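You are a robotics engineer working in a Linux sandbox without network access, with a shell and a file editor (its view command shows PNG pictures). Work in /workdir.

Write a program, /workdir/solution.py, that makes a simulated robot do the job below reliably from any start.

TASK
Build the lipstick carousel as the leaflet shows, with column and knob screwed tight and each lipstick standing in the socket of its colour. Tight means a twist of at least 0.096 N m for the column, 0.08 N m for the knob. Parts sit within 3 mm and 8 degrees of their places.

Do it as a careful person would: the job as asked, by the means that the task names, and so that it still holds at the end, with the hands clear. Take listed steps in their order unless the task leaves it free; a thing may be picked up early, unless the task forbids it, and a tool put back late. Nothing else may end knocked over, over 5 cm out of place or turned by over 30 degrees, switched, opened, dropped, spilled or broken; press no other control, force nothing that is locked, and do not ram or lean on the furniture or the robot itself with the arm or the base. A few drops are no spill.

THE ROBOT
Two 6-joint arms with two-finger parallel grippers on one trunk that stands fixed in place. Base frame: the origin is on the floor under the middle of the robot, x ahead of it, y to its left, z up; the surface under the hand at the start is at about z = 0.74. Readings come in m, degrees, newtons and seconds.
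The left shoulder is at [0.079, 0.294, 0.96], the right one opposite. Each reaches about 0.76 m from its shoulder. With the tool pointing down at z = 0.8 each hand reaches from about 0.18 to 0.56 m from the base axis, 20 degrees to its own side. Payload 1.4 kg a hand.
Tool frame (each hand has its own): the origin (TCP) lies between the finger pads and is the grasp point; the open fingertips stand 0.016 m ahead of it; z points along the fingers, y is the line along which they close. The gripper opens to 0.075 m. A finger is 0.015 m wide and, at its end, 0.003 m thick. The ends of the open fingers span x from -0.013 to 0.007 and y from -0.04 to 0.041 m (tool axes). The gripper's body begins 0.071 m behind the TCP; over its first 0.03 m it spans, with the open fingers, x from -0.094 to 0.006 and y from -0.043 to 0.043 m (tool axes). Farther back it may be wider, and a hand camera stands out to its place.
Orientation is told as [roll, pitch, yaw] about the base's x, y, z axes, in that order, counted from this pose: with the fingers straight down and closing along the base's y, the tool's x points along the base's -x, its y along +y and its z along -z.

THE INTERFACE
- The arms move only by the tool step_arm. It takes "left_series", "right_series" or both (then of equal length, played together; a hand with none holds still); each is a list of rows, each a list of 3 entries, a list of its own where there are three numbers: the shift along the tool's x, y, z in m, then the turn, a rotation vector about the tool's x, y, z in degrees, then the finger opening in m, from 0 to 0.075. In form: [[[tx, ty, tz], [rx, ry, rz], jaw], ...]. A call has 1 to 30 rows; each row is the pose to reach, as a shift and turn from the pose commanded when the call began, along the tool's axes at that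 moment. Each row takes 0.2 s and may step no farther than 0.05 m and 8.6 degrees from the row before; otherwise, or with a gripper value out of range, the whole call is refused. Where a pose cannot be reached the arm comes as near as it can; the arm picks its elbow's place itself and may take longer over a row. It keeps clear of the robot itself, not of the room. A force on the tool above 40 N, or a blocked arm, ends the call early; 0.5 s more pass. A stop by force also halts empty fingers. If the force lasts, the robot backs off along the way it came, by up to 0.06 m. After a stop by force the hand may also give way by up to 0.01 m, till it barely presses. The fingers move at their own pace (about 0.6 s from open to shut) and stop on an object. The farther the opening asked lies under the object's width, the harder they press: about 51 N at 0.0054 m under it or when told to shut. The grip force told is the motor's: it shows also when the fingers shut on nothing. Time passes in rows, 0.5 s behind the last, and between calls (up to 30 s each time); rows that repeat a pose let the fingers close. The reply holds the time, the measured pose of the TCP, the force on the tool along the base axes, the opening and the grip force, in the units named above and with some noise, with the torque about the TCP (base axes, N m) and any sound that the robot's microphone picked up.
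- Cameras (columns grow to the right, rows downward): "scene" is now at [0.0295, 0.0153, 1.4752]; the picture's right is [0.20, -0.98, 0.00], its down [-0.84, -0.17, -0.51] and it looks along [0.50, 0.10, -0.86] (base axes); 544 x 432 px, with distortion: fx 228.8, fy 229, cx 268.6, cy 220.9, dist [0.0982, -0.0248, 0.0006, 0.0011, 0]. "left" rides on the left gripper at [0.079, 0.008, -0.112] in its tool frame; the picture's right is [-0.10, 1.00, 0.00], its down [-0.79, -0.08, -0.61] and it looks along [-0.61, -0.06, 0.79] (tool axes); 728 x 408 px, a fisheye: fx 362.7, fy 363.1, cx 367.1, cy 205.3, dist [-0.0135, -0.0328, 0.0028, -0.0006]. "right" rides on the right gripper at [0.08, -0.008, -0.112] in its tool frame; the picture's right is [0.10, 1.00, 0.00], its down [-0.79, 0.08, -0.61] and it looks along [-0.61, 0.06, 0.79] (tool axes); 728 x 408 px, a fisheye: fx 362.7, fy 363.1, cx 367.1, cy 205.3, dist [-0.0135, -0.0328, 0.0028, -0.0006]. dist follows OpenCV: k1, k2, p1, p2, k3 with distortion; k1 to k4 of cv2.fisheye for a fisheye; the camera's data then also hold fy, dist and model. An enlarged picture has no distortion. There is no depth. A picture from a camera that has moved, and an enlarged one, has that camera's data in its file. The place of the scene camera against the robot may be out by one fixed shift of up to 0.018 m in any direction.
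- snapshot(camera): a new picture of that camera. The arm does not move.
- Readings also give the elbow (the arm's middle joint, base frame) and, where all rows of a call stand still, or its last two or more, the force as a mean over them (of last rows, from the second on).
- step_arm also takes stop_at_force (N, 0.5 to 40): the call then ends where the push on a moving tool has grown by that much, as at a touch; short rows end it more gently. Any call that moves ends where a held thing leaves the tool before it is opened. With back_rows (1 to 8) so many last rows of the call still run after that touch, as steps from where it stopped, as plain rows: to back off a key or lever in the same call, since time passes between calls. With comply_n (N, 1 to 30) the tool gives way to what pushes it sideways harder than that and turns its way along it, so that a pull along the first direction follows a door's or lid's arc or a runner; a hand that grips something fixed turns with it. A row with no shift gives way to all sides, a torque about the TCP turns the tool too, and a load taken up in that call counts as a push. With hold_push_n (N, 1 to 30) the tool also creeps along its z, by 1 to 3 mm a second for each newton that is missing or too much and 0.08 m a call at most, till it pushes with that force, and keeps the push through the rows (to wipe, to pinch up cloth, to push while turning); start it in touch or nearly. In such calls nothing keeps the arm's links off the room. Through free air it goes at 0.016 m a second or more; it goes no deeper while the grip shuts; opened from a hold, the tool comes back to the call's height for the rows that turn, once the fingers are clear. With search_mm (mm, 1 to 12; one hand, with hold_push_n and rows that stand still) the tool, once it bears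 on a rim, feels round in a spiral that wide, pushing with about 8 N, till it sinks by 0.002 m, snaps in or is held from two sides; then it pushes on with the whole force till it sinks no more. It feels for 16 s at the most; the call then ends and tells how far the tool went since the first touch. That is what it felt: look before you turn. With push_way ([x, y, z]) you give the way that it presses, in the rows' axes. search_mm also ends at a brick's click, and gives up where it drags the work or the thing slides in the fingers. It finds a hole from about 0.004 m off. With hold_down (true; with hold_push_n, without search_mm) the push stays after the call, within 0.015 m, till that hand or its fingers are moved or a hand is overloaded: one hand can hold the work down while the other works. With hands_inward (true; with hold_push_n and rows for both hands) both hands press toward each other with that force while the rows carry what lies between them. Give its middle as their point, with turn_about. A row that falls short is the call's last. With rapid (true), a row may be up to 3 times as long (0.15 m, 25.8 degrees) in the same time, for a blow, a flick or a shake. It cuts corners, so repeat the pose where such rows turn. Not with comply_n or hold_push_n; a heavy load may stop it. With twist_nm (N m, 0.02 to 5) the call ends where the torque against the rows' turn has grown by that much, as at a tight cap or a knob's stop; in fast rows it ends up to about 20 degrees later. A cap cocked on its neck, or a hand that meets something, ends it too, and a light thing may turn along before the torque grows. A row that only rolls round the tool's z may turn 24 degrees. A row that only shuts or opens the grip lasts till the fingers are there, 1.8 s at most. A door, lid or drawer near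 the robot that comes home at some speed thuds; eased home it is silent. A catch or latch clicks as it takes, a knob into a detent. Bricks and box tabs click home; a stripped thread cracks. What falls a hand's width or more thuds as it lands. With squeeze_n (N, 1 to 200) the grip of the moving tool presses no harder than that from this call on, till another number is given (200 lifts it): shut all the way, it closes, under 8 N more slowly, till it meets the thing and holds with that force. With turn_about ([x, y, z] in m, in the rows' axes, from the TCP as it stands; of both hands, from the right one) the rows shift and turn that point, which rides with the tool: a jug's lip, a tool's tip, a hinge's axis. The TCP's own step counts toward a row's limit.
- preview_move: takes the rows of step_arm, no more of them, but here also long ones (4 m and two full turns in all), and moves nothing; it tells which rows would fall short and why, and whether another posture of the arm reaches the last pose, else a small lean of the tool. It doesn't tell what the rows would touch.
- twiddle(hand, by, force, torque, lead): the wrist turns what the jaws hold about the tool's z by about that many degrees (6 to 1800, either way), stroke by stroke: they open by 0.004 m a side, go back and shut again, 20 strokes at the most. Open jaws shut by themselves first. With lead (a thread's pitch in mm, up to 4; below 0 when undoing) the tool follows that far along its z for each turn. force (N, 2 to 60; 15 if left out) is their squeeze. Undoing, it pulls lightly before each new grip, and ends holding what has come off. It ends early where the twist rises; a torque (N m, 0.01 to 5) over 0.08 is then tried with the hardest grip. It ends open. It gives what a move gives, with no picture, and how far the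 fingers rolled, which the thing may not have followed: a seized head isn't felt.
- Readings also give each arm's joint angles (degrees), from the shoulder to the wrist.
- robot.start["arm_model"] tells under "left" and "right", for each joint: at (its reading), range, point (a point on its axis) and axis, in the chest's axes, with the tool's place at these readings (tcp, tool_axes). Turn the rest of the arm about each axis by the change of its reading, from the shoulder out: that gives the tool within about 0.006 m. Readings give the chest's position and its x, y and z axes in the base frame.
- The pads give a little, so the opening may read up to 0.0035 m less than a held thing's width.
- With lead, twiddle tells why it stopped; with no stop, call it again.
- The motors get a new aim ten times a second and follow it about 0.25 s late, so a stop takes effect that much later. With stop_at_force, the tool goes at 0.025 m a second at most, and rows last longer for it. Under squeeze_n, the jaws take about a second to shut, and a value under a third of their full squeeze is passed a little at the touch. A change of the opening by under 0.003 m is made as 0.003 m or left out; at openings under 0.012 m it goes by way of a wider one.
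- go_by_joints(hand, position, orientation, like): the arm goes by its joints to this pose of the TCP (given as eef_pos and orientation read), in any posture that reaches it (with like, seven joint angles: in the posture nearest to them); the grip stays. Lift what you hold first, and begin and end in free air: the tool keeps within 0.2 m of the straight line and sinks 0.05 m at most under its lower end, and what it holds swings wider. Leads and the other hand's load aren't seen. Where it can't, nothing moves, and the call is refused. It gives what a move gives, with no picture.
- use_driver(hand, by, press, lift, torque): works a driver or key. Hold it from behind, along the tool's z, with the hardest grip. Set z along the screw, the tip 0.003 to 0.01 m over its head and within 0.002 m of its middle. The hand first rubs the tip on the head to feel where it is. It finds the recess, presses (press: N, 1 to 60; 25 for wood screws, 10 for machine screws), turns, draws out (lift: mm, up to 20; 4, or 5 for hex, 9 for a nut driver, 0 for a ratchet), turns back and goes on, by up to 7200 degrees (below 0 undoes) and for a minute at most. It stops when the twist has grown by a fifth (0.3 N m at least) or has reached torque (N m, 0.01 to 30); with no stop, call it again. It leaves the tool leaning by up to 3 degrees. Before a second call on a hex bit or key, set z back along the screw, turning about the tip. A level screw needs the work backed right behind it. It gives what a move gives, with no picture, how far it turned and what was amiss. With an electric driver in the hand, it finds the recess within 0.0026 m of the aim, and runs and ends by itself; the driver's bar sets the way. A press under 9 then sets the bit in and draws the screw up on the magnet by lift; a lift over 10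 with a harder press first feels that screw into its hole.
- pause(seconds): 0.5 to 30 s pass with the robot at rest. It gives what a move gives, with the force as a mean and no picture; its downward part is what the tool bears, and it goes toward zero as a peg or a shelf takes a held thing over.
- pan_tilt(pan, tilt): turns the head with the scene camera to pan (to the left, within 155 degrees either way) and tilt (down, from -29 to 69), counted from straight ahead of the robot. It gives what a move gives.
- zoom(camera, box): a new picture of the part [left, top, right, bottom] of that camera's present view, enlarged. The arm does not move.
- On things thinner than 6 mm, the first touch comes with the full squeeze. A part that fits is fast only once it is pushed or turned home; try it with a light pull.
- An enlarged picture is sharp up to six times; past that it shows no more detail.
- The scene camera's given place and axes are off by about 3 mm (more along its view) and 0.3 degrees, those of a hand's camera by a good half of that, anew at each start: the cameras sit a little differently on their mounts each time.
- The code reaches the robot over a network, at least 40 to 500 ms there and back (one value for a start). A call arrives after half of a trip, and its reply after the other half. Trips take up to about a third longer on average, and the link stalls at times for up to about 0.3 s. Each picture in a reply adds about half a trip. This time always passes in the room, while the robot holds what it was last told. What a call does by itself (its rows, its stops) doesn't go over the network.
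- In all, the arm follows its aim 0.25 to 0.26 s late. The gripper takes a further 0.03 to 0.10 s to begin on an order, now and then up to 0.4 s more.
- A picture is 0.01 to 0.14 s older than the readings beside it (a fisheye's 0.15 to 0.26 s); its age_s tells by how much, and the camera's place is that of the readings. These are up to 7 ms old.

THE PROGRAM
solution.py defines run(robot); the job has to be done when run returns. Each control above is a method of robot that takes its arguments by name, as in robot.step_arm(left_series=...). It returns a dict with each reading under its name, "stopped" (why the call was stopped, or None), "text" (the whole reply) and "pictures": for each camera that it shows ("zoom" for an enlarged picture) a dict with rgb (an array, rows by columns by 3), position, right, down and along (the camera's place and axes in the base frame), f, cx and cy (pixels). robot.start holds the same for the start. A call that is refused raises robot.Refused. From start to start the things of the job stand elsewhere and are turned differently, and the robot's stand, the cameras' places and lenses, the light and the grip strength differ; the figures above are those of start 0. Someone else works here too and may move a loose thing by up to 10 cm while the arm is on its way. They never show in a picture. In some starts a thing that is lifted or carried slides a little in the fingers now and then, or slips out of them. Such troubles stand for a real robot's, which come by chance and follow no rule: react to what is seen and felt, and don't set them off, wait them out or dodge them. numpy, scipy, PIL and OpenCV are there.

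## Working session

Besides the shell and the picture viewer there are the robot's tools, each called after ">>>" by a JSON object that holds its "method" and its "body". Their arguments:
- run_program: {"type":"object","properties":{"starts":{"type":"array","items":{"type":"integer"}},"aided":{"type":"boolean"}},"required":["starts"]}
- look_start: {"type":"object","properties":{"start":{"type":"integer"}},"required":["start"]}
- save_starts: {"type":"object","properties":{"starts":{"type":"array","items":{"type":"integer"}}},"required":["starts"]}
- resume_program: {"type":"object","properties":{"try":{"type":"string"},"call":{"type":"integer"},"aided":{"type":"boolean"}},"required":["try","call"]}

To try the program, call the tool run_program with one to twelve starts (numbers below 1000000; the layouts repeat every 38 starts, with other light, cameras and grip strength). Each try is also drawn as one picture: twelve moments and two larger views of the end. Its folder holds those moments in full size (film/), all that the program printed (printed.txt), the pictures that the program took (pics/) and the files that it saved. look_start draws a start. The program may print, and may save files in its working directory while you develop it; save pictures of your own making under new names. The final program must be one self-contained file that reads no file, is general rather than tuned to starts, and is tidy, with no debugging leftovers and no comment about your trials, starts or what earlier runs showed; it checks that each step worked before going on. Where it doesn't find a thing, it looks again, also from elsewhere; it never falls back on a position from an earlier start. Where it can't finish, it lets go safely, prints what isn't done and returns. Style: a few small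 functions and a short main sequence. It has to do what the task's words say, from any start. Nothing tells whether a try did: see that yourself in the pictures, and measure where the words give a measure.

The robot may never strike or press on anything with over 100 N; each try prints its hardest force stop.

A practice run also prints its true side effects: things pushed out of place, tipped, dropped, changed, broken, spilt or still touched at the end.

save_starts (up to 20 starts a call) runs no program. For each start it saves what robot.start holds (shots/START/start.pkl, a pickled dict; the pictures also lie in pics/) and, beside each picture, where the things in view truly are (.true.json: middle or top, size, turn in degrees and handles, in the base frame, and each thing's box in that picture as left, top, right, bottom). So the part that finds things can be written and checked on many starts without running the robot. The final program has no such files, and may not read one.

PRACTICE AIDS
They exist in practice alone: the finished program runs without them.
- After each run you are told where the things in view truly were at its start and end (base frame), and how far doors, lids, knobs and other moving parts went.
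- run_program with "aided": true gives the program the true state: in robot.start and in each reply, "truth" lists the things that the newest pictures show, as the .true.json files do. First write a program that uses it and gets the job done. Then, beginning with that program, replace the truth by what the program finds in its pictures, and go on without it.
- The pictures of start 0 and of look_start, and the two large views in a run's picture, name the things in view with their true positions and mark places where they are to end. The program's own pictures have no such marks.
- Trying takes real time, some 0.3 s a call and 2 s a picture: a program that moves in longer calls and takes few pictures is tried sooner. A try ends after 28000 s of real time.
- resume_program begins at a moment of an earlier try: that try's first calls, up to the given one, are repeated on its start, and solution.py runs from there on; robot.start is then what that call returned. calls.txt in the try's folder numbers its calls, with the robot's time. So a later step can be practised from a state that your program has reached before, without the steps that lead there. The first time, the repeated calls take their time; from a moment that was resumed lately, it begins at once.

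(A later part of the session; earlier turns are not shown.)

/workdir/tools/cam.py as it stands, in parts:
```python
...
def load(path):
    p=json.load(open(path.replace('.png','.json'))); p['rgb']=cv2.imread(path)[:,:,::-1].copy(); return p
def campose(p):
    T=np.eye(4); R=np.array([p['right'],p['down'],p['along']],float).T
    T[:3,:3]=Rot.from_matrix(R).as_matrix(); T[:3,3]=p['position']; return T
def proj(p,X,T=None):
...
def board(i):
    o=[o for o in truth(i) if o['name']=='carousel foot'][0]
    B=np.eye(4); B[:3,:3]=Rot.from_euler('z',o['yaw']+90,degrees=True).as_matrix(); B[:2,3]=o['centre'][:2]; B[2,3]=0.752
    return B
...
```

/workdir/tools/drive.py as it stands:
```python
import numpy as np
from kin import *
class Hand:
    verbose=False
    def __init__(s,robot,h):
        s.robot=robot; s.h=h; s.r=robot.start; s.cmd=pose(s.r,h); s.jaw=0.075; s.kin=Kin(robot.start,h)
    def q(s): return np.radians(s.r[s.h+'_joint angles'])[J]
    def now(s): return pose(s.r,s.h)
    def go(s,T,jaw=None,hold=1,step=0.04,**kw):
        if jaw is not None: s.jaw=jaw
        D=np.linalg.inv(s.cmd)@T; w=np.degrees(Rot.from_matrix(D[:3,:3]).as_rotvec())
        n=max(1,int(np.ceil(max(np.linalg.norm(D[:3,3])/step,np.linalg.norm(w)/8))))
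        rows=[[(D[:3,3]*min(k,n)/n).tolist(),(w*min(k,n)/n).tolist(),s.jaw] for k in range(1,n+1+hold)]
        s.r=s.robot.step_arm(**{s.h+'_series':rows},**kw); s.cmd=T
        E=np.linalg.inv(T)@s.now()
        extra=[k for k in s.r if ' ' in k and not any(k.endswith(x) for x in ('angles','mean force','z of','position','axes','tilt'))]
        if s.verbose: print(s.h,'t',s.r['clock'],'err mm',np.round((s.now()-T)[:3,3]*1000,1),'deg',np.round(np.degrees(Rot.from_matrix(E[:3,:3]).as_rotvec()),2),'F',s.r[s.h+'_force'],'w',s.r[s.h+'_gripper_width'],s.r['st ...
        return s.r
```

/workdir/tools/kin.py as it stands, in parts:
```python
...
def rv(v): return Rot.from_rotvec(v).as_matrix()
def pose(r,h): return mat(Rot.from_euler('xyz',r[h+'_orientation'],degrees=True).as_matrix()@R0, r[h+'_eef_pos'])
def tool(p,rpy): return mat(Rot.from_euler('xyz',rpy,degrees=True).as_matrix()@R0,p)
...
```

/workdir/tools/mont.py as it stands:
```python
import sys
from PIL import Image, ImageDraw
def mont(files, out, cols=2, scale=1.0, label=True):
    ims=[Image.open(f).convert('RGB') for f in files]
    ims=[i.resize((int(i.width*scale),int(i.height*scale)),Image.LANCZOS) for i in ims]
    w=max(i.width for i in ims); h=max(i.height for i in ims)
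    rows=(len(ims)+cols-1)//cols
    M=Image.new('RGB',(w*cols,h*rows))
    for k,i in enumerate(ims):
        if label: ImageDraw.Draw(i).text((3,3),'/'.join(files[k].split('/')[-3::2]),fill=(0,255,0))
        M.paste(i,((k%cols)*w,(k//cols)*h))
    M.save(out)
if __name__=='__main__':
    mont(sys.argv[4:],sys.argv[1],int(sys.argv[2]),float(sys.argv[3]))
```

View /workdir/view/a.png

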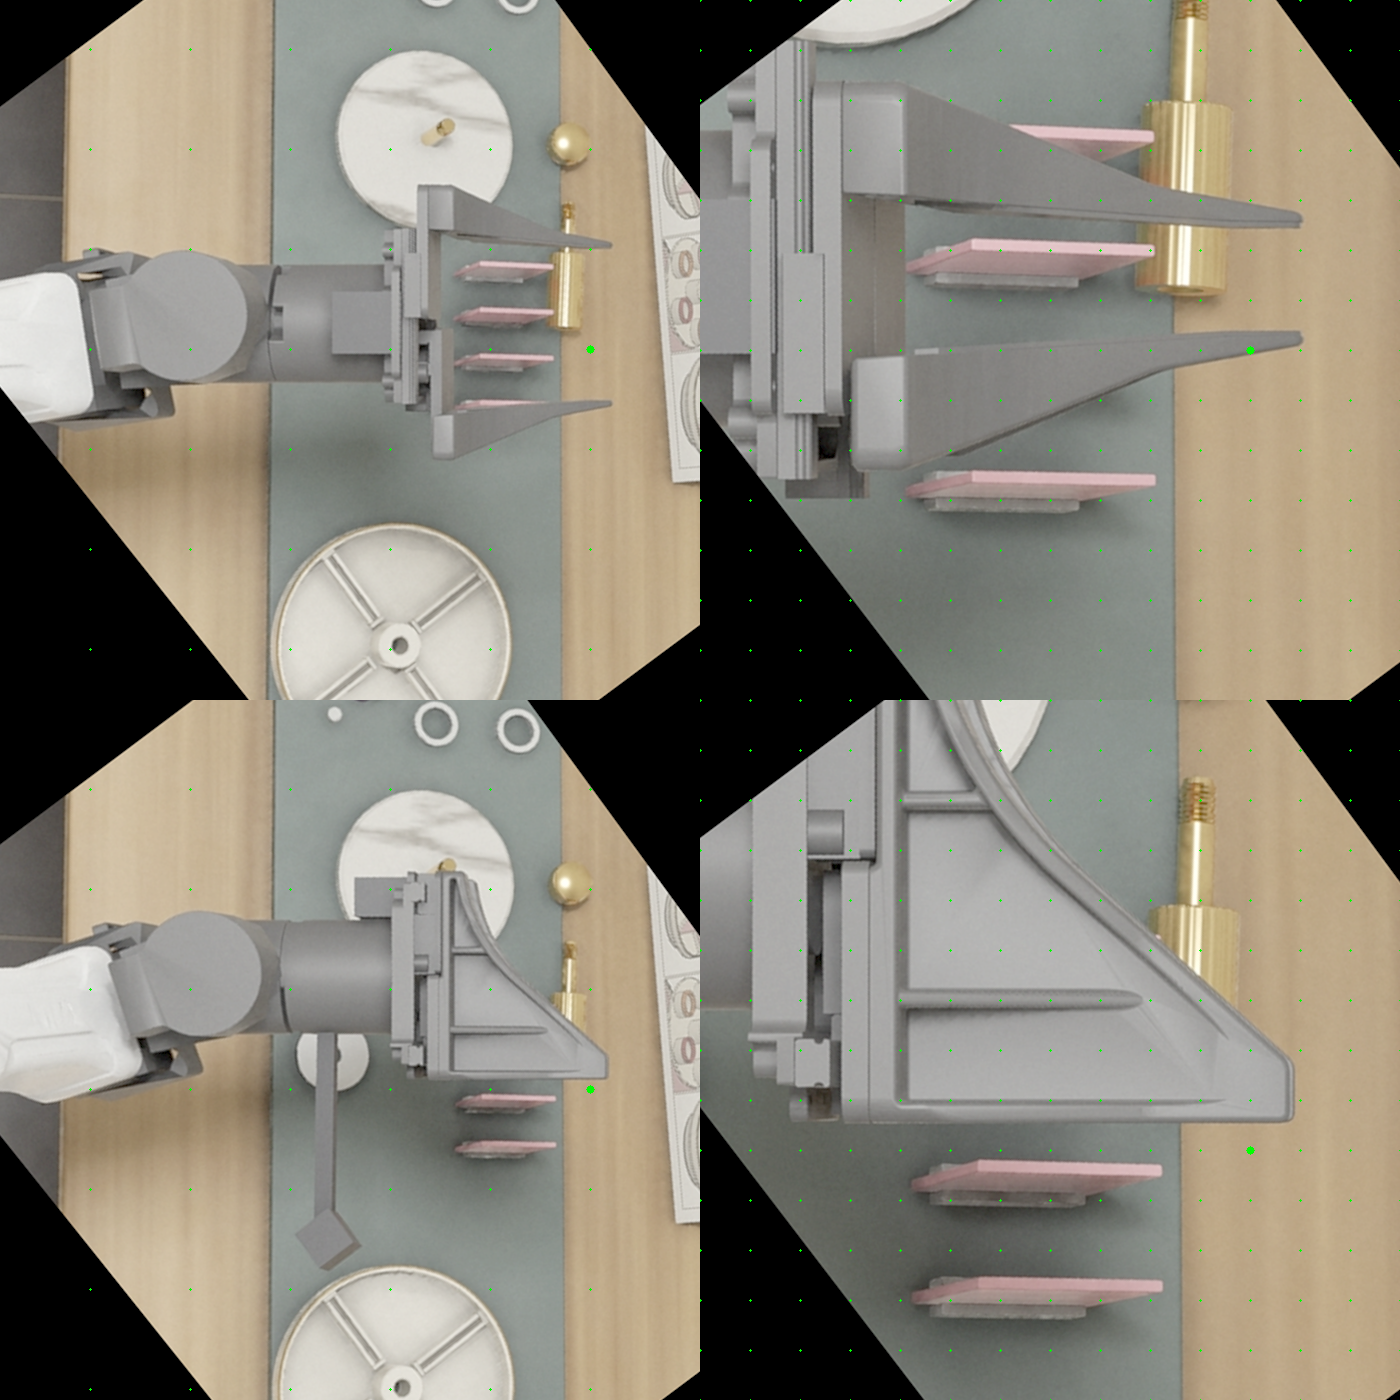

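```bash
cd /workdir
cat > /tmp/t6.py <<'EOF'
import sys; sys.path.insert(0,'/workdir/tools')
from ba import *
np.set_printoptions(linewidth=220,suppress=True,precision=2)
g=pickle.load(open('/tmp/g.pkl','rb'))
def med(p,T,X):
    u=proj(p,X,T).astype(np.float32); H,W=p['rgb'].shape[:2]; k=(u[:,0]>1)&(u[:,0]<W-2)&(u[:,1]>1)&(u[:,1]<H-2)
    c=cv2.remap(p['rgb'],u[None,k,0],u[None,k,1],cv2.INTER_LINEAR)[0].astype(float); c=c[c.sum(1)>150] if (c.sum(1)>150).sum()>5 else c
    return np.median(c,0)
rng=np.random.default_rng(0)
for i in list(range(20))+[38,39,40,41,42,43]:
    out=[]
    for c in ('scene','left','right'):
        p=load(f'/workdir/shots/{i}/pics/000_{c}.png'); T=np.linalg.inv(board(i))@campose(p)
        im=cv2.GaussianBlur(p['rgb'].astype(np.float32),(0,0),1.2)+3; a=np.log(im[...,0]/im[...,1]); b=np.log(im[...,1]/im[...,2]); v=im.mean(2)
        k=(v>45)&(a+b>0.5)&(a>0.1)&(b>0.25); wood=np.array([np.median(a[k]),np.median(b[k])])
        k2=(v>45)&(a<wood[0]-0.3)&(b<wood[1]-0.2); brd=np.array([np.median(a[k2]),np.median(b[k2])])
        out.append(f'{c[0]} wood{wood} v{np.median(v[k]):.0f} brd{brd} d{wood-brd} v{np.median(v[k2]):.0f}')
    print(i,' | '.join(out))
EOF
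python3 /tmp/t6.py; python3 tools/mont.py view/a.png 3 0.75 shots/{1,4,8,12,14,17,38,41,43}/pics/000_right.png
```

```text
0 s wood[0.26 0.47] v108 brd[-0.05  0.17] d[0.3 0.3] v75 | l wood[0.26 0.45] v107 brd[-0.04  0.15] d[0.3  0.31] v80 | r wood[0.26 0.48] v78 brd[-0.04  0.16] d[0.31 0.32] v59
1 s wood[0.24 0.4 ] v127 brd[-0.07  0.1 ] d[0.3 0.3] v96 | l wood[0.23 0.44] v102 brd[-0.08  0.14] d[0.3 0.3] v78 | r wood[0.22 0.42] v114 brd[-0.08  0.12] d[0.3 0.3] v85
2 s wood[0.22 0.38] v133 brd[nan nan] d[nan nan] vnan | l wood[0.19 0.37] v128 brd[-0.11  0.07] d[0.3 0.3] v94 | r wood[0.21 0.37] v131 brd[nan nan] d[nan nan] vnan
3 s wood[0.21 0.42] v117 brd[-0.09  0.12] d[0.3 0.3] v82 | l wood[0.24 0.42] v106 brd[-0.06  0.12] d[0.3 0.3] v83 | r wood[0.25 0.45] v100 brd[-0.06  0.12] d[0.31 0.33] v88
4 s wood[0.2  0.38] v114 brd[nan nan] d[nan nan] vnan | l wood[0.2 0.4] v117 brd[nan nan] d[nan nan] vnan | r wood[0.22 0.41] v125 brd[nan nan] d[nan nan] vnan
5 s wood[0.22 0.39] v121 brd[-0.08  0.09] d[0.3 0.3] v98 | l wood[0.24 0.41] v110 brd[-0.07  0.09] d[0.3  0.31] v92 | r wood[0.22 0.4 ] v116 brd[-0.09  0.08] d[0.31 0.32] v100
6 s wood[0.2  0.38] v126 brd[nan nan] d[nan nan] vnan | l wood[0.22 0.4 ] v113 brd[nan nan] d[nan nan] vnan | r wood[0.24 0.41] v122 brd[nan nan] d[nan nan] vnan
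7 s wood[0.2  0.43] v115 brd[-0.11  0.14] d[0.3  0.29] v81 | l wood[0.23 0.47] v114 brd[-0.07  0.18] d[0.3 0.3] v89 | r wood[0.26 0.48] v115 brd[-0.04  0.15] d[0.3  0.33] v100
8 s wood[0.22 0.41] v107 brd[-0.09  0.09] d[0.31 0.32] v83 | l wood[0.23 0.43] v103 brd[-0.08  0.1 ] d[0.31 0.32] v73 | r wood[0.23 0.43] v108 brd[-0.08  0.12] d[0.31 0.31] v87
9 s wood[0.23 0.39] v116 brd[-0.07  0.09] d[0.3 0.3] v92 | l wood[0.22 0.39] v121 brd[-0.09  0.1 ] d[0.3  0.29] v90 | r wood[0.27 0.41] v113 brd[-0.03  0.11] d[0.3 0.3] v89
10 s wood[0.21 0.39] v118 brd[-0.09  0.12] d[0.3  0.27] v80 | l wood[0.16 0.39] v137 brd[-0.14  0.1 ] d[0.3 0.3] v105 | r wood[0.23 0.39] v113 brd[-0.08  0.09] d[0.3 0.3] v86
11 s wood[0.19 0.36] v127 brd[nan nan] d[nan nan] vnan | l wood[0.2  0.36] v107 brd[-0.11  0.04] d[0.31 0.32] v100 | r wood[0.19 0.34] v102 brd[-0.11  0.03] d[0.31 0.31] v87
12 s wood[0.22 0.41] v127 brd[-0.08  0.11] d[0.3 0.3] v97 | l wood[0.24 0.42] v120 brd[-0.06  0.13] d[0.3  0.29] v87 | r wood[0.22 0.4 ] v121 brd[-0.09  0.1 ] d[0.3  0.31] v94
13 s wood[0.22 0.42] v134 brd[nan nan] d[nan nan] vnan | l wood[0.21 0.42] v150 brd[nan nan] d[nan nan] vnan | r wood[0.23 0.47] v129 brd[nan nan] d[nan nan] vnan
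14 s wood[0.24 0.39] v114 brd[-0.06  0.08] d[0.3  0.31] v92 | l wood[0.2  0.37] v100 brd[-0.11  0.06] d[0.31 0.31] v84 | r wood[0.22 0.39] v110 brd[-0.09  0.08] d[0.31 0.31] v88
15 s wood[0.17 0.35] v127 brd[-0.13  0.04] d[0.3  0.31] v111 | l wood[0.19 0.37] v132 brd[nan nan] d[nan nan] vnan | r wood[0.18 0.36] v130 brd[nan nan] d[nan nan] vnan
16 s wood[0.24 0.36] v110 brd[-0.07  0.05] d[0.31 0.31] v86 | l wood[0.25 0.39] v103 brd[-0.06  0.08] d[0.31 0.31] v81 | r wood[0.25 0.39] v99 brd[-0.06  0.09] d[0.31 0.31] v78
17 s wood[0.26 0.4 ] v107 brd[-0.05  0.09] d[0.31 0.32] v86 | l wood[0.24 0.39] v110 brd[-0.06  0.08] d[0.31 0.32] v83 | r wood[0.28 0.43] v101 brd[-0.02  0.11] d[0.31 0.32] v79
18 s wood[0.22 0.36] v117 brd[-0.08  0.05] d[0.3  0.31] v101 | l wood[0.22 0.37] v124 brd[-0.08  0.07] d[0.3 0.3] v90 | r wood[0.21 0.36] v124 brd[-0.1   0.05] d[0.3  0.31] v100
19 s wood[0.19 0.34] v134 brd[nan nan] d[nan nan] vnan | l wood[0.26 0.37] v109 brd[nan nan] d[nan nan] vnan | r wood[0.2  0.34] v108 brd[-0.11  0.01] d[0.31 0.33] v113
38 s wood[0.24 0.34] v115 brd[-0.07  0.02] d[0.31 0.32] v90 | l wood[0.26 0.4 ] v102 brd[-0.05  0.08] d[0.31 0.31] v71 | r wood[0.24 0.36] v115 brd[-0.07  0.06] d[0.31 0.3 ] v81
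39 s wood[0.25 0.44] v111 brd[-0.05  0.13] d[0.3  0.31] v90 | l wood[0.25 0.42] v115 brd[-0.05  0.12] d[0.3 0.3] v85 | r wood[0.2  0.39] v108 brd[-0.1   0.08] d[0.31 0.31] v83
40 s wood[0.19 0.4 ] v133 brd[nan nan] d[nan nan] vnan | l wood[0.23 0.4 ] v115 brd[-0.07  0.1 ] d[0.3 0.3] v84 | r wood[0.26 0.44] v121 brd[-0.04  0.13] d[0.3  0.31] v94
41 s wood[0.22 0.37] v129 brd[-0.11 -0.01] d[0.33 0.39] v140 | l wood[0.26 0.44] v132 brd[-0.04  0.14] d[0.3  0.29] v96 | r wood[0.28 0.46] v110 brd[-0.03  0.13] d[0.3  0.32] v96
42 s wood[0.19 0.37] v127 brd[-0.11  0.09] d[0.3  0.28] v93 | l wood[0.22 0.39] v104 brd[nan nan] d[nan nan] vnan | r wood[0.21 0.39] v127 brd[nan nan] d[nan nan] vnan
43 s wood[0.25 0.44] v112 brd[-0.05  0.11] d[0.3  0.32] v92 | l wood[0.22 0.4 ] v121 brd[-0.08  0.09] d[0.31 0.31] v112 | r wood[0.23 0.44] v104 brd[-0.08  0.11] d[0.31 0.33] v84
numpy/_core/fromnumeric.py:3860: RuntimeWarning: Mean of empty slice.
  return _methods._mean(a, axis=axis, dtype=dtype,
numpy/_core/_methods.py:144: RuntimeWarning: invalid value encountered in divide
  ret = ret.dtype.type(ret / rcount)
```

View /workdir/view/a.png

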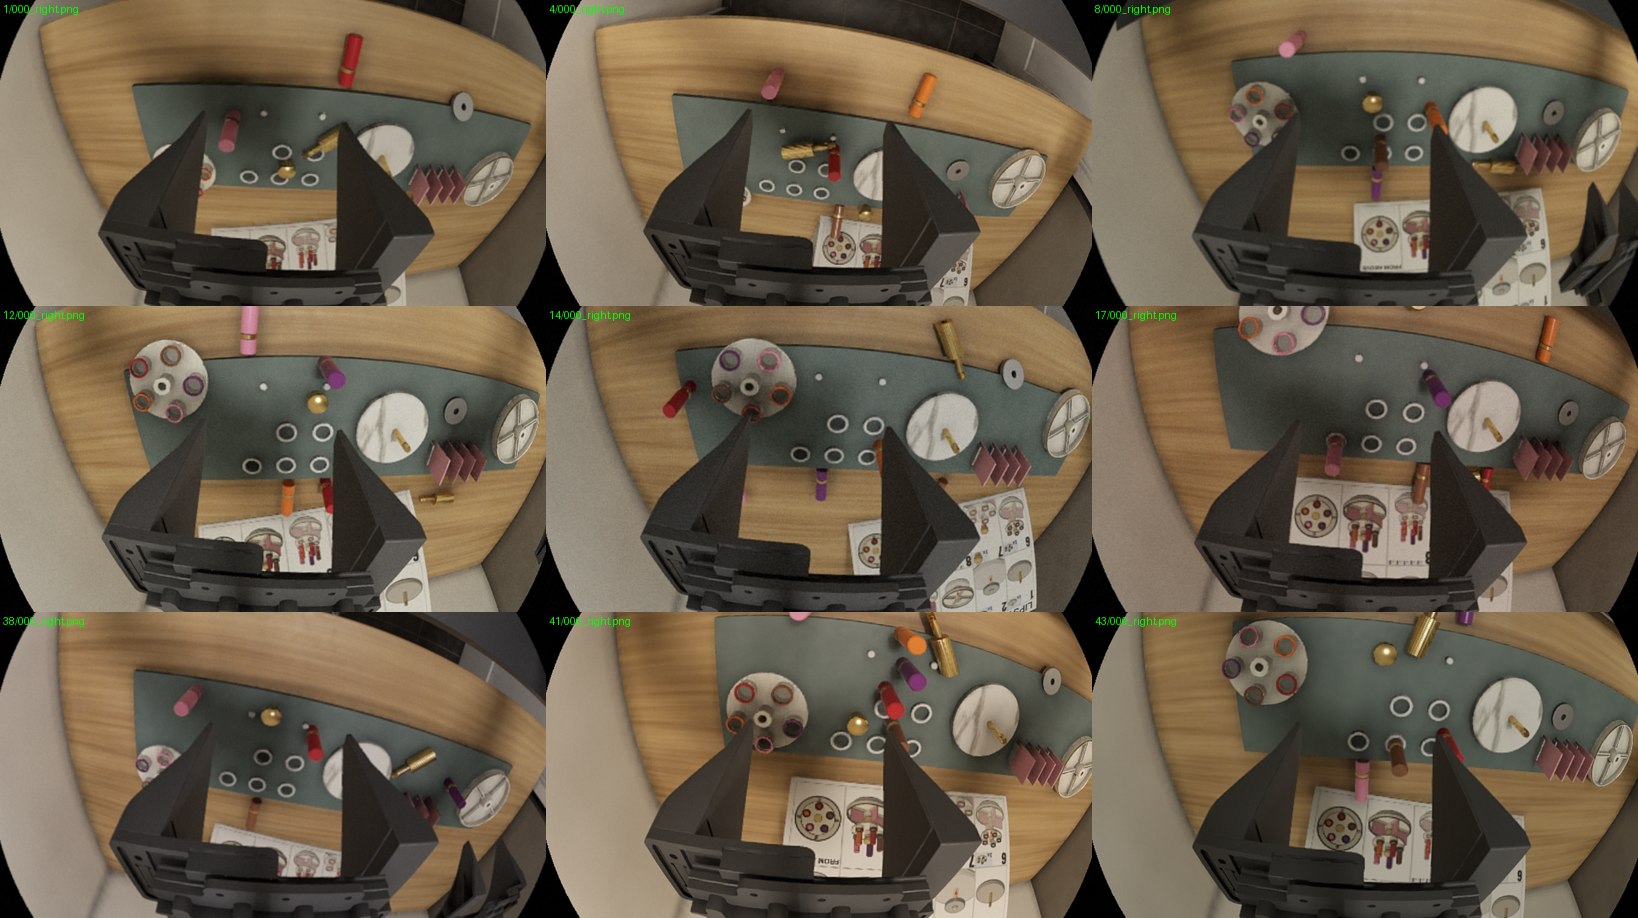

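```bash
cd /workdir; mkdir -p src
cat > tools/build.py <<'EOF'
import glob,sys,os
os.chdir('/workdir')
parts=[open(f).read().strip('\n') for f in sorted(glob.glob('src/[0-9]*.py'))]
code='\n\n\n'.join(parts)+'\n'
open('tools/core.py','w').write(code)
compile(code,'core.py','exec')
if len(sys.argv)>1:
    if sys.argv[1]=='final': open('solution.py','w').write(code)
    else: open('solution.py','w').write(code+'\n\n'+open(sys.argv[1]).read())
print(len(code.splitlines()),'lines')
EOF
cat > src/10_geometry.py <<'EOF'
"""Builds the lipstick carousel: ring, lower tier, dividers, column, upper tier, knob, lipsticks.

All places are 4x4 poses in the board's frame: the origin is where the post's axis meets the
board's top, x points away from the robot, z up. Lengths are in metres, angles in radians.
"""
import cv2
import numpy as np
from scipy import ndimage
from scipy.spatial.transform import Rotation

MM = 0.001
DEG = np.pi / 180
X, Y, Z = np.eye(3)
inv = np.linalg.inv
norm = np.linalg.norm


# ---------------------------------------------------------------- poses

def unit(v):
    return v / (norm(v, axis=-1, keepdims=True) + 1e-12)


def pose(turn=(0, 0, 0), at=(0, 0, 0)):
    """Poses from rotation vectors and places; stacks are allowed."""
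    turn, at = np.broadcast_arrays(np.asarray(turn, float), np.asarray(at, float))
    T = np.tile(np.eye(4), turn.shape[:-1] + (1, 1))
    T[..., :3, :3] = Rotation.from_rotvec(turn.reshape(-1, 3).copy()).as_matrix().reshape(turn.shape + (3,))
    T[..., :3, 3] = at
    return T


def shift(x=0.0, y=0.0, z=0.0):
    return pose(at=np.stack(np.broadcast_arrays(x, y, z), -1))


def spin(axis, angle):
    return pose(np.multiply.outer(angle, axis))


def frame(z, at, x=X):
    """The pose at a place with this z axis and its x axis as near to the given one as may be."""
    z = unit(np.asarray(z, float))
    y = np.cross(z, x)
    y = unit(y if norm(y) > 1e-3 else np.cross(z, Y + Z / 2))
    T = pose(at=at)
    T[:3, :3] = np.column_stack([np.cross(y, z), y, z])
    return T


def carry(T, points):
    """Points moved by a pose, or by each pose of a stack."""
    points = np.asarray(points, float)
    at = T[..., :3, 3] if points.ndim == 1 else T[..., None, :3, 3]
    return points @ np.swapaxes(T[..., :3, :3], -1, -2) + at


def nudge(T, twist):
    """A pose turned about its own origin by twist[:3] and shifted by twist[3:], in outer axes."""
    twist = np.asarray(twist, float)
    out = pose(twist[..., :3]) @ T
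    out[..., :3, 3] = T[..., :3, 3] + twist[..., 3:]
    return out


def gap(A, B):
    """The twist that nudges A onto B."""
    turn = Rotation.from_matrix(B[:3, :3] @ A[:3, :3].T).as_rotvec()
    return np.r_[turn, B[:3, 3] - A[:3, 3]]


def spread(turn, move, axes=np.eye(3)):
    """The covariance of a twist, from standard deviations about and along the given axes."""
    both = np.kron(np.eye(2), axes)
    return both @ np.diag(np.r_[np.ones(3) * turn, np.ones(3) * move] ** 2) @ both.T


def repivot(offset):
    """Maps a twist about one point to the same motion told about a point this much farther on."""
    A = np.eye(6)
    A[3:, :3] = np.cross(offset, np.eye(3))
    return A


def angle_between(a, b):
    return np.arccos(np.clip(unit(a) @ unit(b), -1, 1))


def wrap(angle, period=2 * np.pi):
    return (angle + period / 2) % period - period / 2


def grid(*axes):
    """All combinations of the given values, one in each row."""
    return np.stack(np.meshgrid(*axes, indexing="ij"), -1).reshape(-1, len(axes))


def circle(count):
    turn = np.arange(count) * 2 * np.pi / count
    return np.column_stack([np.cos(turn), np.sin(turn), 0 * turn])


class Trouble(Exception):
    """A step did not work out."""
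EOF
cat > src/20_shapes.py <<'EOF'
# ---------------------------------------------------------------- shapes

class Shape:
    """A rigid thing: solids for clearance and hiding, and the edges by which pictures show it.

    The methods that build it take millimetres. Each edge names the colour on its inner side.
    """

    def __init__(self):
        self.tubes, self.boxes = np.zeros((0, 6)), np.zeros((0, 6))
        self.rims, self.flanks, self.lines = [], [], []

    def tube(self, outer, low, high, inner=None, at=(0, 0)):
        inner = -outer if inner is None else inner
        row = [*at, (outer + inner) / 2, (outer - inner) / 2, (high + low) / 2, (high - low) / 2]
        self.tubes = np.vstack([self.tubes, np.array(row) * MM])
        return self

    def box(self, low, high):
        low, high = np.minimum(low, high) * MM, np.maximum(low, high) * MM
        self.boxes = np.vstack([self.boxes, np.r_[high + low, high - low] / 2])
        return self

    def rim(self, radius, height, colour, at=(0, 0), outline=False):
        """A level circle. With a radius below 0 it rims a hole; outline keeps only the far side
        (1) or the near side (-1)."""
        self.rims.append((np.r_[at, height] * MM, radius * MM, colour, outline))
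        return self

    def flank(self, start, end, radius, colour, side=None):
        """The two sides of a round bar as the eye sees them, or only the one toward side."""
        self.flanks.append((np.array(start) * MM, np.array(end) * MM, radius * MM, colour, side))
        return self

    def line(self, start, end, out, colour):
        self.lines.append((np.array(start) * MM, np.array(end) * MM, np.array(out, float), colour))
        return self

    def bar(self, radius, low, high, colour, bevel=0.8):
        """An upright round bar with its whole outline."""
        self.tube(radius, low, high).flank((0, 0, low + 2), (0, 0, high - 2), radius, colour)
        return self.rim(radius, low + bevel, colour, outline=-1).rim(radius, high - bevel, colour, outline=1)

    def distance(self, points):
        """How far points in the shape's own frame lie outside it."""
        p = points.astype(np.float32)[..., None, :]
        best = np.full(points.shape[:-1], 9.0, np.float32)
        if len(self.tubes):
            x, y, middle, wall, level, height = self.tubes.T.astype(np.float32)
            a = np.abs(np.hypot(p[..., 0] - x, p[..., 1] - y) - middle) - wall
            b = np.abs(p[..., 2] - level) - height
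            best = np.where((a > 0) & (b > 0), np.hypot(a, b), np.maximum(a, b)).min(-1)
        if len(self.boxes):
            boxes = self.boxes.astype(np.float32)
            a, b, c = (np.abs(p[..., i] - boxes[:, i]) - boxes[:, i + 3] for i in range(3))
            out = np.sqrt(np.maximum(a, 0) ** 2 + np.maximum(b, 0) ** 2 + np.maximum(c, 0) ** 2)
            best = np.minimum(best, (out + np.minimum(np.maximum(np.maximum(a, b), c), 0)).min(-1))
        return best

    def edges(self, eye, pitch):
        """Points on the edges, about pitch apart, with directions along and out, and colours."""
        found = []

        def stretch(start, end, out, colour):
            count = int(np.clip(norm(end - start) / pitch, 3, 110))
            points = start + np.outer((np.arange(count) + 0.5) / count, end - start)
            found.append((points, np.tile(unit(end - start), (count, 1)), np.tile(out, (count, 1)), colour))

        for middle, radius, colour, outline in self.rims:
            out = circle(int(np.clip(2 * np.pi * abs(radius) / pitch, 12, 140)))
            if outline:
                facing = ((eye - middle - radius * out) * out).sum(1) > 0
                out = out[facing == (outline * (eye[2] - middle[2]) < 0)]
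            found.append((middle + abs(radius) * out, np.cross(Z, out), np.sign(radius) * out, colour))
        for start, end, radius, colour, side in self.flanks:
            along = unit(end - start)
            toward = eye - start - ((eye - start) @ along) * along
            cos = radius / max(norm(toward), radius)
            if cos < 1:
                for sign in (-1, 1):
                    out = cos * unit(toward) + sign * np.sqrt(1 - cos ** 2) * np.cross(along, unit(toward))
                    if side is None or min(out @ np.transpose(side)) > 0:
                        stretch(start + radius * out, end + radius * out, out, colour)
        for line in self.lines:
            stretch(*line)
        colours = np.concatenate([np.full(len(edge[0]), edge[3], object) for edge in found])
        return *(np.vstack([edge[i] for edge in found]) for i in range(3)), colours


def clearance(points, things):
    """The distance from points to the nearest of things, a list of (shape, pose)."""
    best = np.full(points.shape[:-1], 9.0, np.float32)
    for shape, T in things:
        best = np.minimum(best, shape.distance((points - T[:3, 3]) @ T[:3, :3]))
    return best


def in_sight(eye, points, things):
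    """Which of the points the eye can see past things."""
    way = unit(eye - points)
    seen, gone = np.ones(len(points), bool), np.full(len(points), 1.5 * MM)
    active = np.arange(len(points))
    for _ in range(30):
        free = clearance(points[active] + gone[active, None] * way[active], things)
        seen[active[free < 0]] = False
        gone[active] += np.maximum(free, 0.7 * MM + gone[active] / 12)
        active = active[(free >= 0) & (gone[active] < 0.12)]
    return seen
EOF
cat > src/25_parts.py <<'EOF'
# ---------------------------------------------------------------- the kit, in millimetres

TABLE = -12 * MM
HOLDERS = [(66, -108), (66, -160), (66, -212), (8, -108), (8, -160)]
PEGS = [(-62, -108), (-62, -190)]
RACK = [(48, 88), (48, 118), (48, 148), (48, 178)]


def make_board():
    """The board with all that is fixed to it: foot, post, holders, pegs and rack."""
    s = Shape().box((-100, -390, -12), (100, 390, 0))
    for sign in (-1, 1):
        for level, way in ((-3, Z), (-9, -Z)):
            s.flank((sign * 97, -385, level), (sign * 97, 385, level), 3, "board", [sign * X, way])
            s.flank((-95, sign * 387, level), (95, sign * 387, level), 3, "board", [sign * Y, way])
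    s.tube(60, 0, 9.5).tube(57, 0, 12).rim(60, 9.5, "bright").tube(5, 12, 66)
    for at in HOLDERS:
        s.tube(15, 0, 7, 11, at).rim(15, 7, "bright", at).rim(-11, 7, "bright", at)
    for at in PEGS:
        s.tube(4.5, 0, 7, at=at).rim(4.5, 7, "bright", at)
    for x, y in RACK:
        for sign in (-1, 1):
            s.box((x - 20, y + sign * 2, 0), (x + 20, y + sign * 5, 12))
    return s


BOARD = make_board()
EOF
cat > src/30_vision.py <<'EOF'
# ---------------------------------------------------------------- pictures

WOOD = np.array([0.22, 0.40])
# Each colour is a patch in the plane of log(red / green) and log(green / blue): the two ends
# of its middle line and its half width.
COLOURS = {
    "wood": ((0.21, 0.38), (0.28, 0.50), 0.06),
    "board": ((-0.08, 0.06), (-0.04, 0.12), 0.05),
    "white": ((0.05, 0.10), (0.10, 0.20), 0.05),
}


class View:
    """A picture with its lens and its place. The robot's own parts are masked out."""

    def __init__(self, picture, place, cast=(0, 0)):
        self.lens = {key: value for key, value in picture.items() if key != "rgb"}
        self.rgb, self.place, self.cast = picture["rgb"], place, np.asarray(cast, np.float32)
        self.masked = np.zeros(self.rgb.shape[:2], np.uint8)
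        self.fence = None
        self.maps = {}
        if picture.get("model") == "fisheye":
            cv2.circle(self.masked, (int(picture["cx"]), int(picture["cy"])), int(picture["f"] * 1.48),
                       1, int(picture["f"]))

    def project(self, points):
        x, y, z = np.moveaxis((points - self.place[:3, 3]) @ self.place[:3, :3], -1, 0)
        lens, k = self.lens, self.lens.get("dist")
        if lens.get("model") == "fisheye":
            r = np.hypot(x, y) + 1e-9
            t = np.minimum(np.arctan2(r, z), 1.3)
            scale = t * np.polyval([*k[::-1], 1], t * t) / r
            a, b = x * scale, y * scale
        else:
            a, b = x / np.maximum(z, 1e-3), y / np.maximum(z, 1e-3)
            if k is not None:
                r2 = np.minimum(a * a + b * b, 3.5)
                scale = np.polyval([k[4], k[1], k[0], 1], r2)
                a, b = (a * scale + 2 * k[2] * a * b + k[3] * (r2 + 2 * a * a),
                        b * scale + 2 * k[3] * a * b + k[2] * (r2 + 2 * b * b))
        return np.stack([lens["f"] * a + lens["cx"], lens.get("fy", lens["f"]) * b + lens["cy"]], -1)

    def pick(self, image, pixels, outside=0, how=cv2.INTER_LINEAR):
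        """The values of an image of this view's size at any array of pixel places."""
        flat = np.clip(pixels.reshape(-1, 2), -9, 9999).astype(np.float32)
        rows = np.pad(flat, ((0, 512 - len(flat) % 512), (0, 0))).reshape(-1, 512, 2)
        values = cv2.remap(image, rows, None, how, borderValue=outside)
        return values.reshape(-1, *image.shape[2:])[:len(flat)].reshape(pixels.shape[:-1] + image.shape[2:])

    def mask(self, outlines, margin):
        """Masks the convex hull of each set of points, widened by margin pixels."""
        for points in outlines:
            hull = cv2.convexHull(np.clip(self.project(points), -9999, 9999).round().astype(np.int32))
            cv2.fillConvexPoly(self.masked, hull, 1)
            cv2.polylines(self.masked, [hull], True, 1, 2 * margin + 1)

    def shows(self, points, pixels=None):
        """Which points are in the picture and not behind the robot."""
        pixels = self.project(points) if pixels is None else pixels
        state = self.pick(self.masked, pixels, 2, cv2.INTER_NEAREST)
        if self.fence is None:
            return state == 0
        return state <= (points @ self.fence[:3] > self.fence[3])

    def pixel_size(self, point):
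        return norm(point - self.place[:3, 3]) / self.lens["f"]

    def tint(self, rgb):
        log = np.log(np.maximum(rgb, 0) + 4, dtype=np.float32)
        return log[..., :2] - log[..., 1:] - self.cast

    def likeness(self, colour):
        """For each pixel, how well it has this colour, from 0 to 1."""
        if "tint" not in self.maps:
            self.maps["tint"] = self.tint(cv2.GaussianBlur(self.rgb.astype(np.float32), (0, 0), 1.0))
        if colour not in self.maps:
            self.maps[colour] = likeness(self.maps["tint"], colour)
        return self.maps[colour]


def likeness(tint, colour):
    start, end, width = (np.array(value, np.float32) for value in COLOURS[colour])
    share = np.clip((tint - start) @ (end - start) / ((end - start) ** 2).sum(), 0, 1)
    off = ((tint - start - share[..., None] * (end - start)) ** 2).sum(-1) / width ** 2
    return 1 / (1 + off ** 2)


def colour_cast(picture):
    """How far a camera's colours are off, judged by the wooden table."""
    tint = View(picture, None).tint(cv2.blur(picture["rgb"], (5, 5)).astype(np.float32))
    tint = tint[picture["rgb"].mean(2) > 60] - WOOD
    cast = np.zeros(2)
    for reach in (0.14, 0.08, 0.05):
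        near = norm(tint - cast, axis=1) < reach
        cast = np.median(tint[near], 0) if near.sum() > 500 else cast
    return cast


def find_edges(view, points, along, out, colours, reach):
    """Seeks each edge across its line, within reach pixels.

    Returns the unit normals, the pixels found and which of them are plain enough to use.
    """
    pixels = view.project(points)
    tangent = unit(view.project(points + along * 1e-4) - pixels)
    normal = tangent[:, ::-1] * [1, -1]
    normal *= np.sign(((view.project(points + out * 1e-4) - pixels) * normal).sum(1))[:, None]
    stride = max(0.5, reach / 10)
    steps = np.arange(-reach - 5 * stride, reach + 5.01 * stride, stride)
    places = pixels[:, None] + steps[:, None] * normal[:, None]
    image = view.rgb.astype(np.float32)
    rgb = sum(view.pick(image, places + k * tangent[:, None], how=cv2.INTER_CUBIC) for k in (-1, 0, 1)) / 3
    rgb = ndimage.gaussian_filter1d(rgb, 1.0, axis=1)
    fall = (rgb[:, 3:-5] - rgb[:, 5:-3]) / (rgb.mean((1, 2))[:, None, None] + 15)
    tint = view.tint(rgb)
    strength, trust = norm(fall, axis=2) / 1.7, np.ones(fall.shape[:2])
    for colour in set(colours):
        rows = colours == colour
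        if colour in ("bright", "dark"):
            strength[rows] = fall[rows].mean(2) * (1 if colour == "bright" else -1)
        elif colour == "board":
            strength[rows] = fall[rows] @ [-2.5, 1.5, 1.0]
        else:
            match = likeness(tint[rows], colour)
            trust[rows] = 0.1 + 0.9 * match[:, :-8] * (1 - 0.7 * match[:, 8:])
    steps, rows = steps[4:-4], np.arange(len(points))
    peak = (strength[:, 1:-1] >= strength[:, :-2]) & (strength[:, 1:-1] >= strength[:, 2:])
    score = (np.sqrt(np.maximum(strength, 0)) * trust * np.exp(-0.5 * (steps / reach) ** 2))[:, 1:-1] * peak
    best = score.argmax(1) + 1
    before, top, after = (strength[rows, best + k] for k in (-1, 0, 1))
    offset = steps[best] + stride * np.clip((before - after) / np.minimum(2 * (before + after - 2 * top), -1e-9), -1, 1)
    found = pixels + offset[:, None] * normal
    plain = (score.max(1) > 0.04) & (top > 0.025) & view.shows(points, found)
    return normal, found, plain


class Fit:
    """The pose that lays a shape's edges on those in the views, near a guess with a covariance.

    share is the part of the edges in sight that the pictures bear out, count their number, and
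    info what they tell about a twist of the pose.
    """

    def __init__(self, shape, guess, doubt, views, hiders=(), reach=6 * MM, start=None):
        self.shape, self.pose = shape, guess if start is None else start
        for step in (1, 0.6, 0.35, 0.2, 0.1, 0):
            if step in (1, 0.2):
                edges = [self.edges_in(view, hiders) for view in views]
            matches = [self.match(view, *edge, reach * step) for view, edge in zip(views, edges)]
            for _ in range(3):
                self.info, pull, self.count = map(sum, zip(*(self.weigh(*match) for match in matches)))
                self.doubt = inv(self.info + inv(doubt))
                self.pose = nudge(self.pose, self.doubt @ (pull - np.linalg.solve(doubt, gap(guess, self.pose))))
        self.total = sum(len(edge[0]) for edge in edges)
        self.share = self.count / max(self.total, 8)

    def edges_in(self, view, hiders):
        T, eye = self.pose, view.place[:3, 3]
        size = norm(T[:3, 3] - eye) / view.lens["f"]
        points, along, out, colours = self.shape.edges(carry(inv(T), eye), np.clip(5 * size, 1.2 * MM, 4 * MM))
        keep = view.shows(carry(T, points))
        keep[keep] = in_sight(eye, carry(T, (points + 0.5 * MM * out)[keep]), [(self.shape, T), *hiders])
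        return points[keep], along[keep], out[keep], colours[keep]

    def match(self, view, points, along, out, colours, reach):
        if not len(points):
            return view, points, np.zeros((0, 2)), np.zeros((0, 2)), 1.0, 1.0
        there, turn = carry(self.pose, points), self.pose[:3, :3].T
        size = np.median(norm(there - view.place[:3, 3], axis=1)) / view.lens["f"]
        noise = np.hypot(0.3, 0.12 * MM / size)
        reach = np.clip(reach / size, 5 * noise, 40)
        normal, found, plain = find_edges(view, there, along @ turn, out @ turn, colours, reach)
        return view, points[plain], normal[plain], found[plain], noise, max(1.3 * noise, reach / 5)

    def weigh(self, view, points, normal, found, noise, slack):
        there = carry(self.pose, points)
        pixels = view.project(there)
        miss = ((found - pixels) * normal).sum(1)
        slope = np.stack([((view.project(there + 1e-5 * e) - pixels) * normal).sum(1) / 1e-5 for e in (X, Y, Z)], 1)
        jacobian = np.hstack([np.cross(there - self.pose[:3, 3], slope), slope])
        weight = 1 / (1 + (miss / slack) ** 2) / slack ** 2 / (2 + len(points) / 60)
        return (jacobian.T * weight) @ jacobian, (jacobian.T * weight) @ miss, (np.abs(miss) < 2.2 * noise).sum()


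def climb(score, guess, doubt, rounds=8, count=300):
    """The pose near a guess that scores best, by drawing from a narrowing cloud of poses."""
    random, middle, cloud = np.random.default_rng(0), np.zeros(6), doubt
    for _ in range(rounds):
        twists = random.multivariate_normal(middle, cloud, count, method="cholesky")
        far = (twists @ inv(doubt) * twists).sum(1)
        best = twists[np.argsort(0.002 * far - score(nudge(guess, twists)))[:count // 10]]
        cloud = 0.3 * cloud + 0.7 * (best - middle).T @ (best - middle) / len(best)
        middle = best.mean(0)
    return nudge(guess, middle)


def agreement(view, patches, poses):
    """How well, at each pose, the view has the colour of each patch (points, colour, weight)."""
    total = 0
    for points, colour, weight in patches:
        there = carry(poses, points)
        pixels = view.project(there)
        seen = view.shows(there, pixels)
        match = view.pick(view.likeness(colour), pixels)
        total = total + weight * ((match - 0.4) * seen).sum(-1)
    return total


def board_patches():
    """Points on and round the board with the colours that they should have."""
    flat = grid(np.arange(-152, 153, 16), np.arange(-442, 443, 26), [0]) * MM
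    on = (np.abs(flat[:, 0]) < 0.1) & (np.abs(flat[:, 1]) < 0.39)
    top = np.vstack([flat[on], 66 * MM * circle(30)])
    top = top[BOARD.distance(top + 6 * MM * Z) > 5 * MM]
    foot = np.vstack([radius * MM * circle(radius // 2) for radius in (25, 42, 54)]) + 12 * MM * Z
    holders = np.vstack([13 * MM * circle(8) + np.r_[at, 7] * MM for at in HOLDERS])
    return [(top, "board", 1), (flat[~on] + TABLE * Z, "wood", 1), (foot, "white", 2), (holders, "white", 1)]


def locate_camera(view, doubt, hiders=()):
    """Corrects a view's place by the board that it shows. doubt is about the camera's own place.

    Returns what the picture told about that place, or None if it did not show the board well.
    """
    to_board = repivot(-view.place[:3, 3])
    doubt = to_board @ doubt @ to_board.T
    looseness = np.sqrt(np.trace(doubt[3:, 3:]))
    starts = [np.eye(4)]
    if looseness > 5 * MM:
        patches = board_patches()
        starts = [climb(lambda poses: agreement(view, patches, poses) / 300, np.eye(4), doubt, 10)]
    fits = [Fit(BOARD, np.eye(4), doubt, [view], hiders, np.clip(2 * looseness, 3 * MM, 6 * MM), start)
            for start in starts]
    best = max(fits, key=lambda fit: fit.count)
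    if best.share < 0.45 or best.count < 30:
        return None
    view.place = inv(best.pose) @ view.place
    return to_board.T @ best.info @ to_board
EOF
cat > tools/dev.py <<'EOF'
import sys; sys.path.insert(0,'/workdir/tools')
import pickle, json, time, glob
from core import *
import core
import cam
np.set_printoptions(linewidth=200,suppress=True,precision=2)
R0=np.diag([-1.,1,-1])
def readpose(r,h):
    T=pose(at=r[h+'_eef_pos']); T[:3,:3]=Rotation.from_euler('xyz',r[h+'_orientation'],degrees=True).as_matrix()@R0; return T
def draw(view,things,sc=1,im=None,hiders=(),col=(0,255,0),gamma=0.7):
    if im is None:
        im=cv2.resize((255*(view.rgb/255.)**gamma).astype(np.uint8),None,fx=sc,fy=sc,interpolation=cv2.INTER_CUBIC)
    for shape,T in things:
        f=Fit.__new__(Fit); f.shape=shape; f.pose=T
        P=f.edges_in(view,hiders)[0]
        for u in view.project(carry(T,P)): cv2.circle(im,tuple(np.round(((u+0.5)*sc-0.5)*16).astype(int).tolist()),12,col,-1,cv2.LINE_AA,4)
    return im
def sheet(ims,cols,out='/workdir/view/a.png'):
    h=max(i.shape[0] for i in ims); w=max(i.shape[1] for i in ims); rows=-(-len(ims)//cols); M=np.zeros((rows*h,cols*w,3),np.uint8)
    for k,i in enumerate(ims): M[k//cols*h:k//cols*h+i.shape[0],k%cols*w:k%cols*w+i.shape[1]]=i
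    cv2.imwrite(out,M[:,:,::-1])
EOF
cat > src/40_gripper.py <<'EOF'
# ---------------------------------------------------------------- the gripper's shape

OPEN = 75 * MM
TIP = 16 * MM
# A finger in slices, in millimetres: the tool's z, its x from and to, and its thickness.
FINGER = np.array([(16, -6, 6, 3), (-12, -32, 6, 8), (-43, -58, 6, 19.5), (-62, -94, 6, 27), (-80, -94, 6, 29)])


def gripper_outlines(opening):
    """Sets of points in the tool's frame whose convex hulls cover the gripper."""
    outlines = [grid([-94, -40, 8], np.linspace(-45, 45, 7), [-64, -95]) * MM]
    for side in (-1, 1):
        rings = [grid([low, high], [0, thick], [z]) * MM for z, low, high, thick in FINGER]
        rings = [(ring + opening / 2 * Y) * [1, side, 1] for ring in rings]
        outlines += [np.vstack([a, (a + b) / 2, b]) for a, b in zip(rings, rings[1:])]
    return outlines


def hand_view(picture, tool, mount, opening, cast):
    """The view of a hand's camera, with the gripper masked out."""
    view = View(picture, tool @ mount, cast)
    view.mask([carry(tool, points) for points in gripper_outlines(opening)], int(2 + picture["f"] / 150))
    view.fence = np.r_[tool[:3, 0], tool[:3, 0] @ tool[:3, 3] + 7 * MM]
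    return view
EOF
python3 tools/build.py; cat > /tmp/t7.py <<'EOF'
from dev import *
out={}
for run,st in (('005_start16',16),('005_start10',10),('006_start16',16)):
    L=pickle.load(open(f'/workdir/runs/{run}/log.pkl','rb')); Bi=inv(cam.board(st)); res=[]; ims=[]
    for k,e in enumerate(L['log']):
        h=e['h']; tool=Bi@readpose(e['r'],h); M=inv(tool)@Bi@cam.campose(e['pic'])
        v=hand_view(e['pic'],tool,M,0.075,colour_cast(L['start']['pictures'][h])); A=repivot((v.place-tool)[:3,3]); t=time.process_time()
        P0=v.place; info=locate_camera(v,A@spread(3*DEG,7*MM)@A.T)
        e['place']=v.place; e['info']=info; res.append('-' if info is None else 'ok')
        if k in (2,5,40,47) and st==10:
            im=draw(v,[(BOARD,np.eye(4))]); im[v.masked>0,2]=120; ims.append(im)
    print(run,time.process_time()-t,' '.join(res)); pickle.dump(L,open(f'/workdir/runs/{run}/log4.pkl','wb'))
    if ims: sheet(ims,2)
EOF
cd tools; time python3 /tmp/t7.py 2>&1 || (export PYTHONPATH=/workdir/tools; time python3 /tmp/t7.py)
```

```text
509 lines
Traceback (most recent call last):
  File "/tmp/t7.py", line 1, in <module>
    from dev import *
ModuleNotFoundError: No module named 'dev'
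real	0m0.026s
user	0m0.026s
sys	0m0.000s
Traceback (most recent call last):
  File "/tmp/t7.py", line 1, in <module>
    from dev import *
  File "/workdir/tools/dev.py", line 3, in <module>
    from core import *
  File "/workdir/tools/core.py", line 6, in <module>
    import cv2
ModuleNotFoundError: No module named 'cv2'

real	0m0.038s
user	0m0.030s
sys	0m0.007s
```

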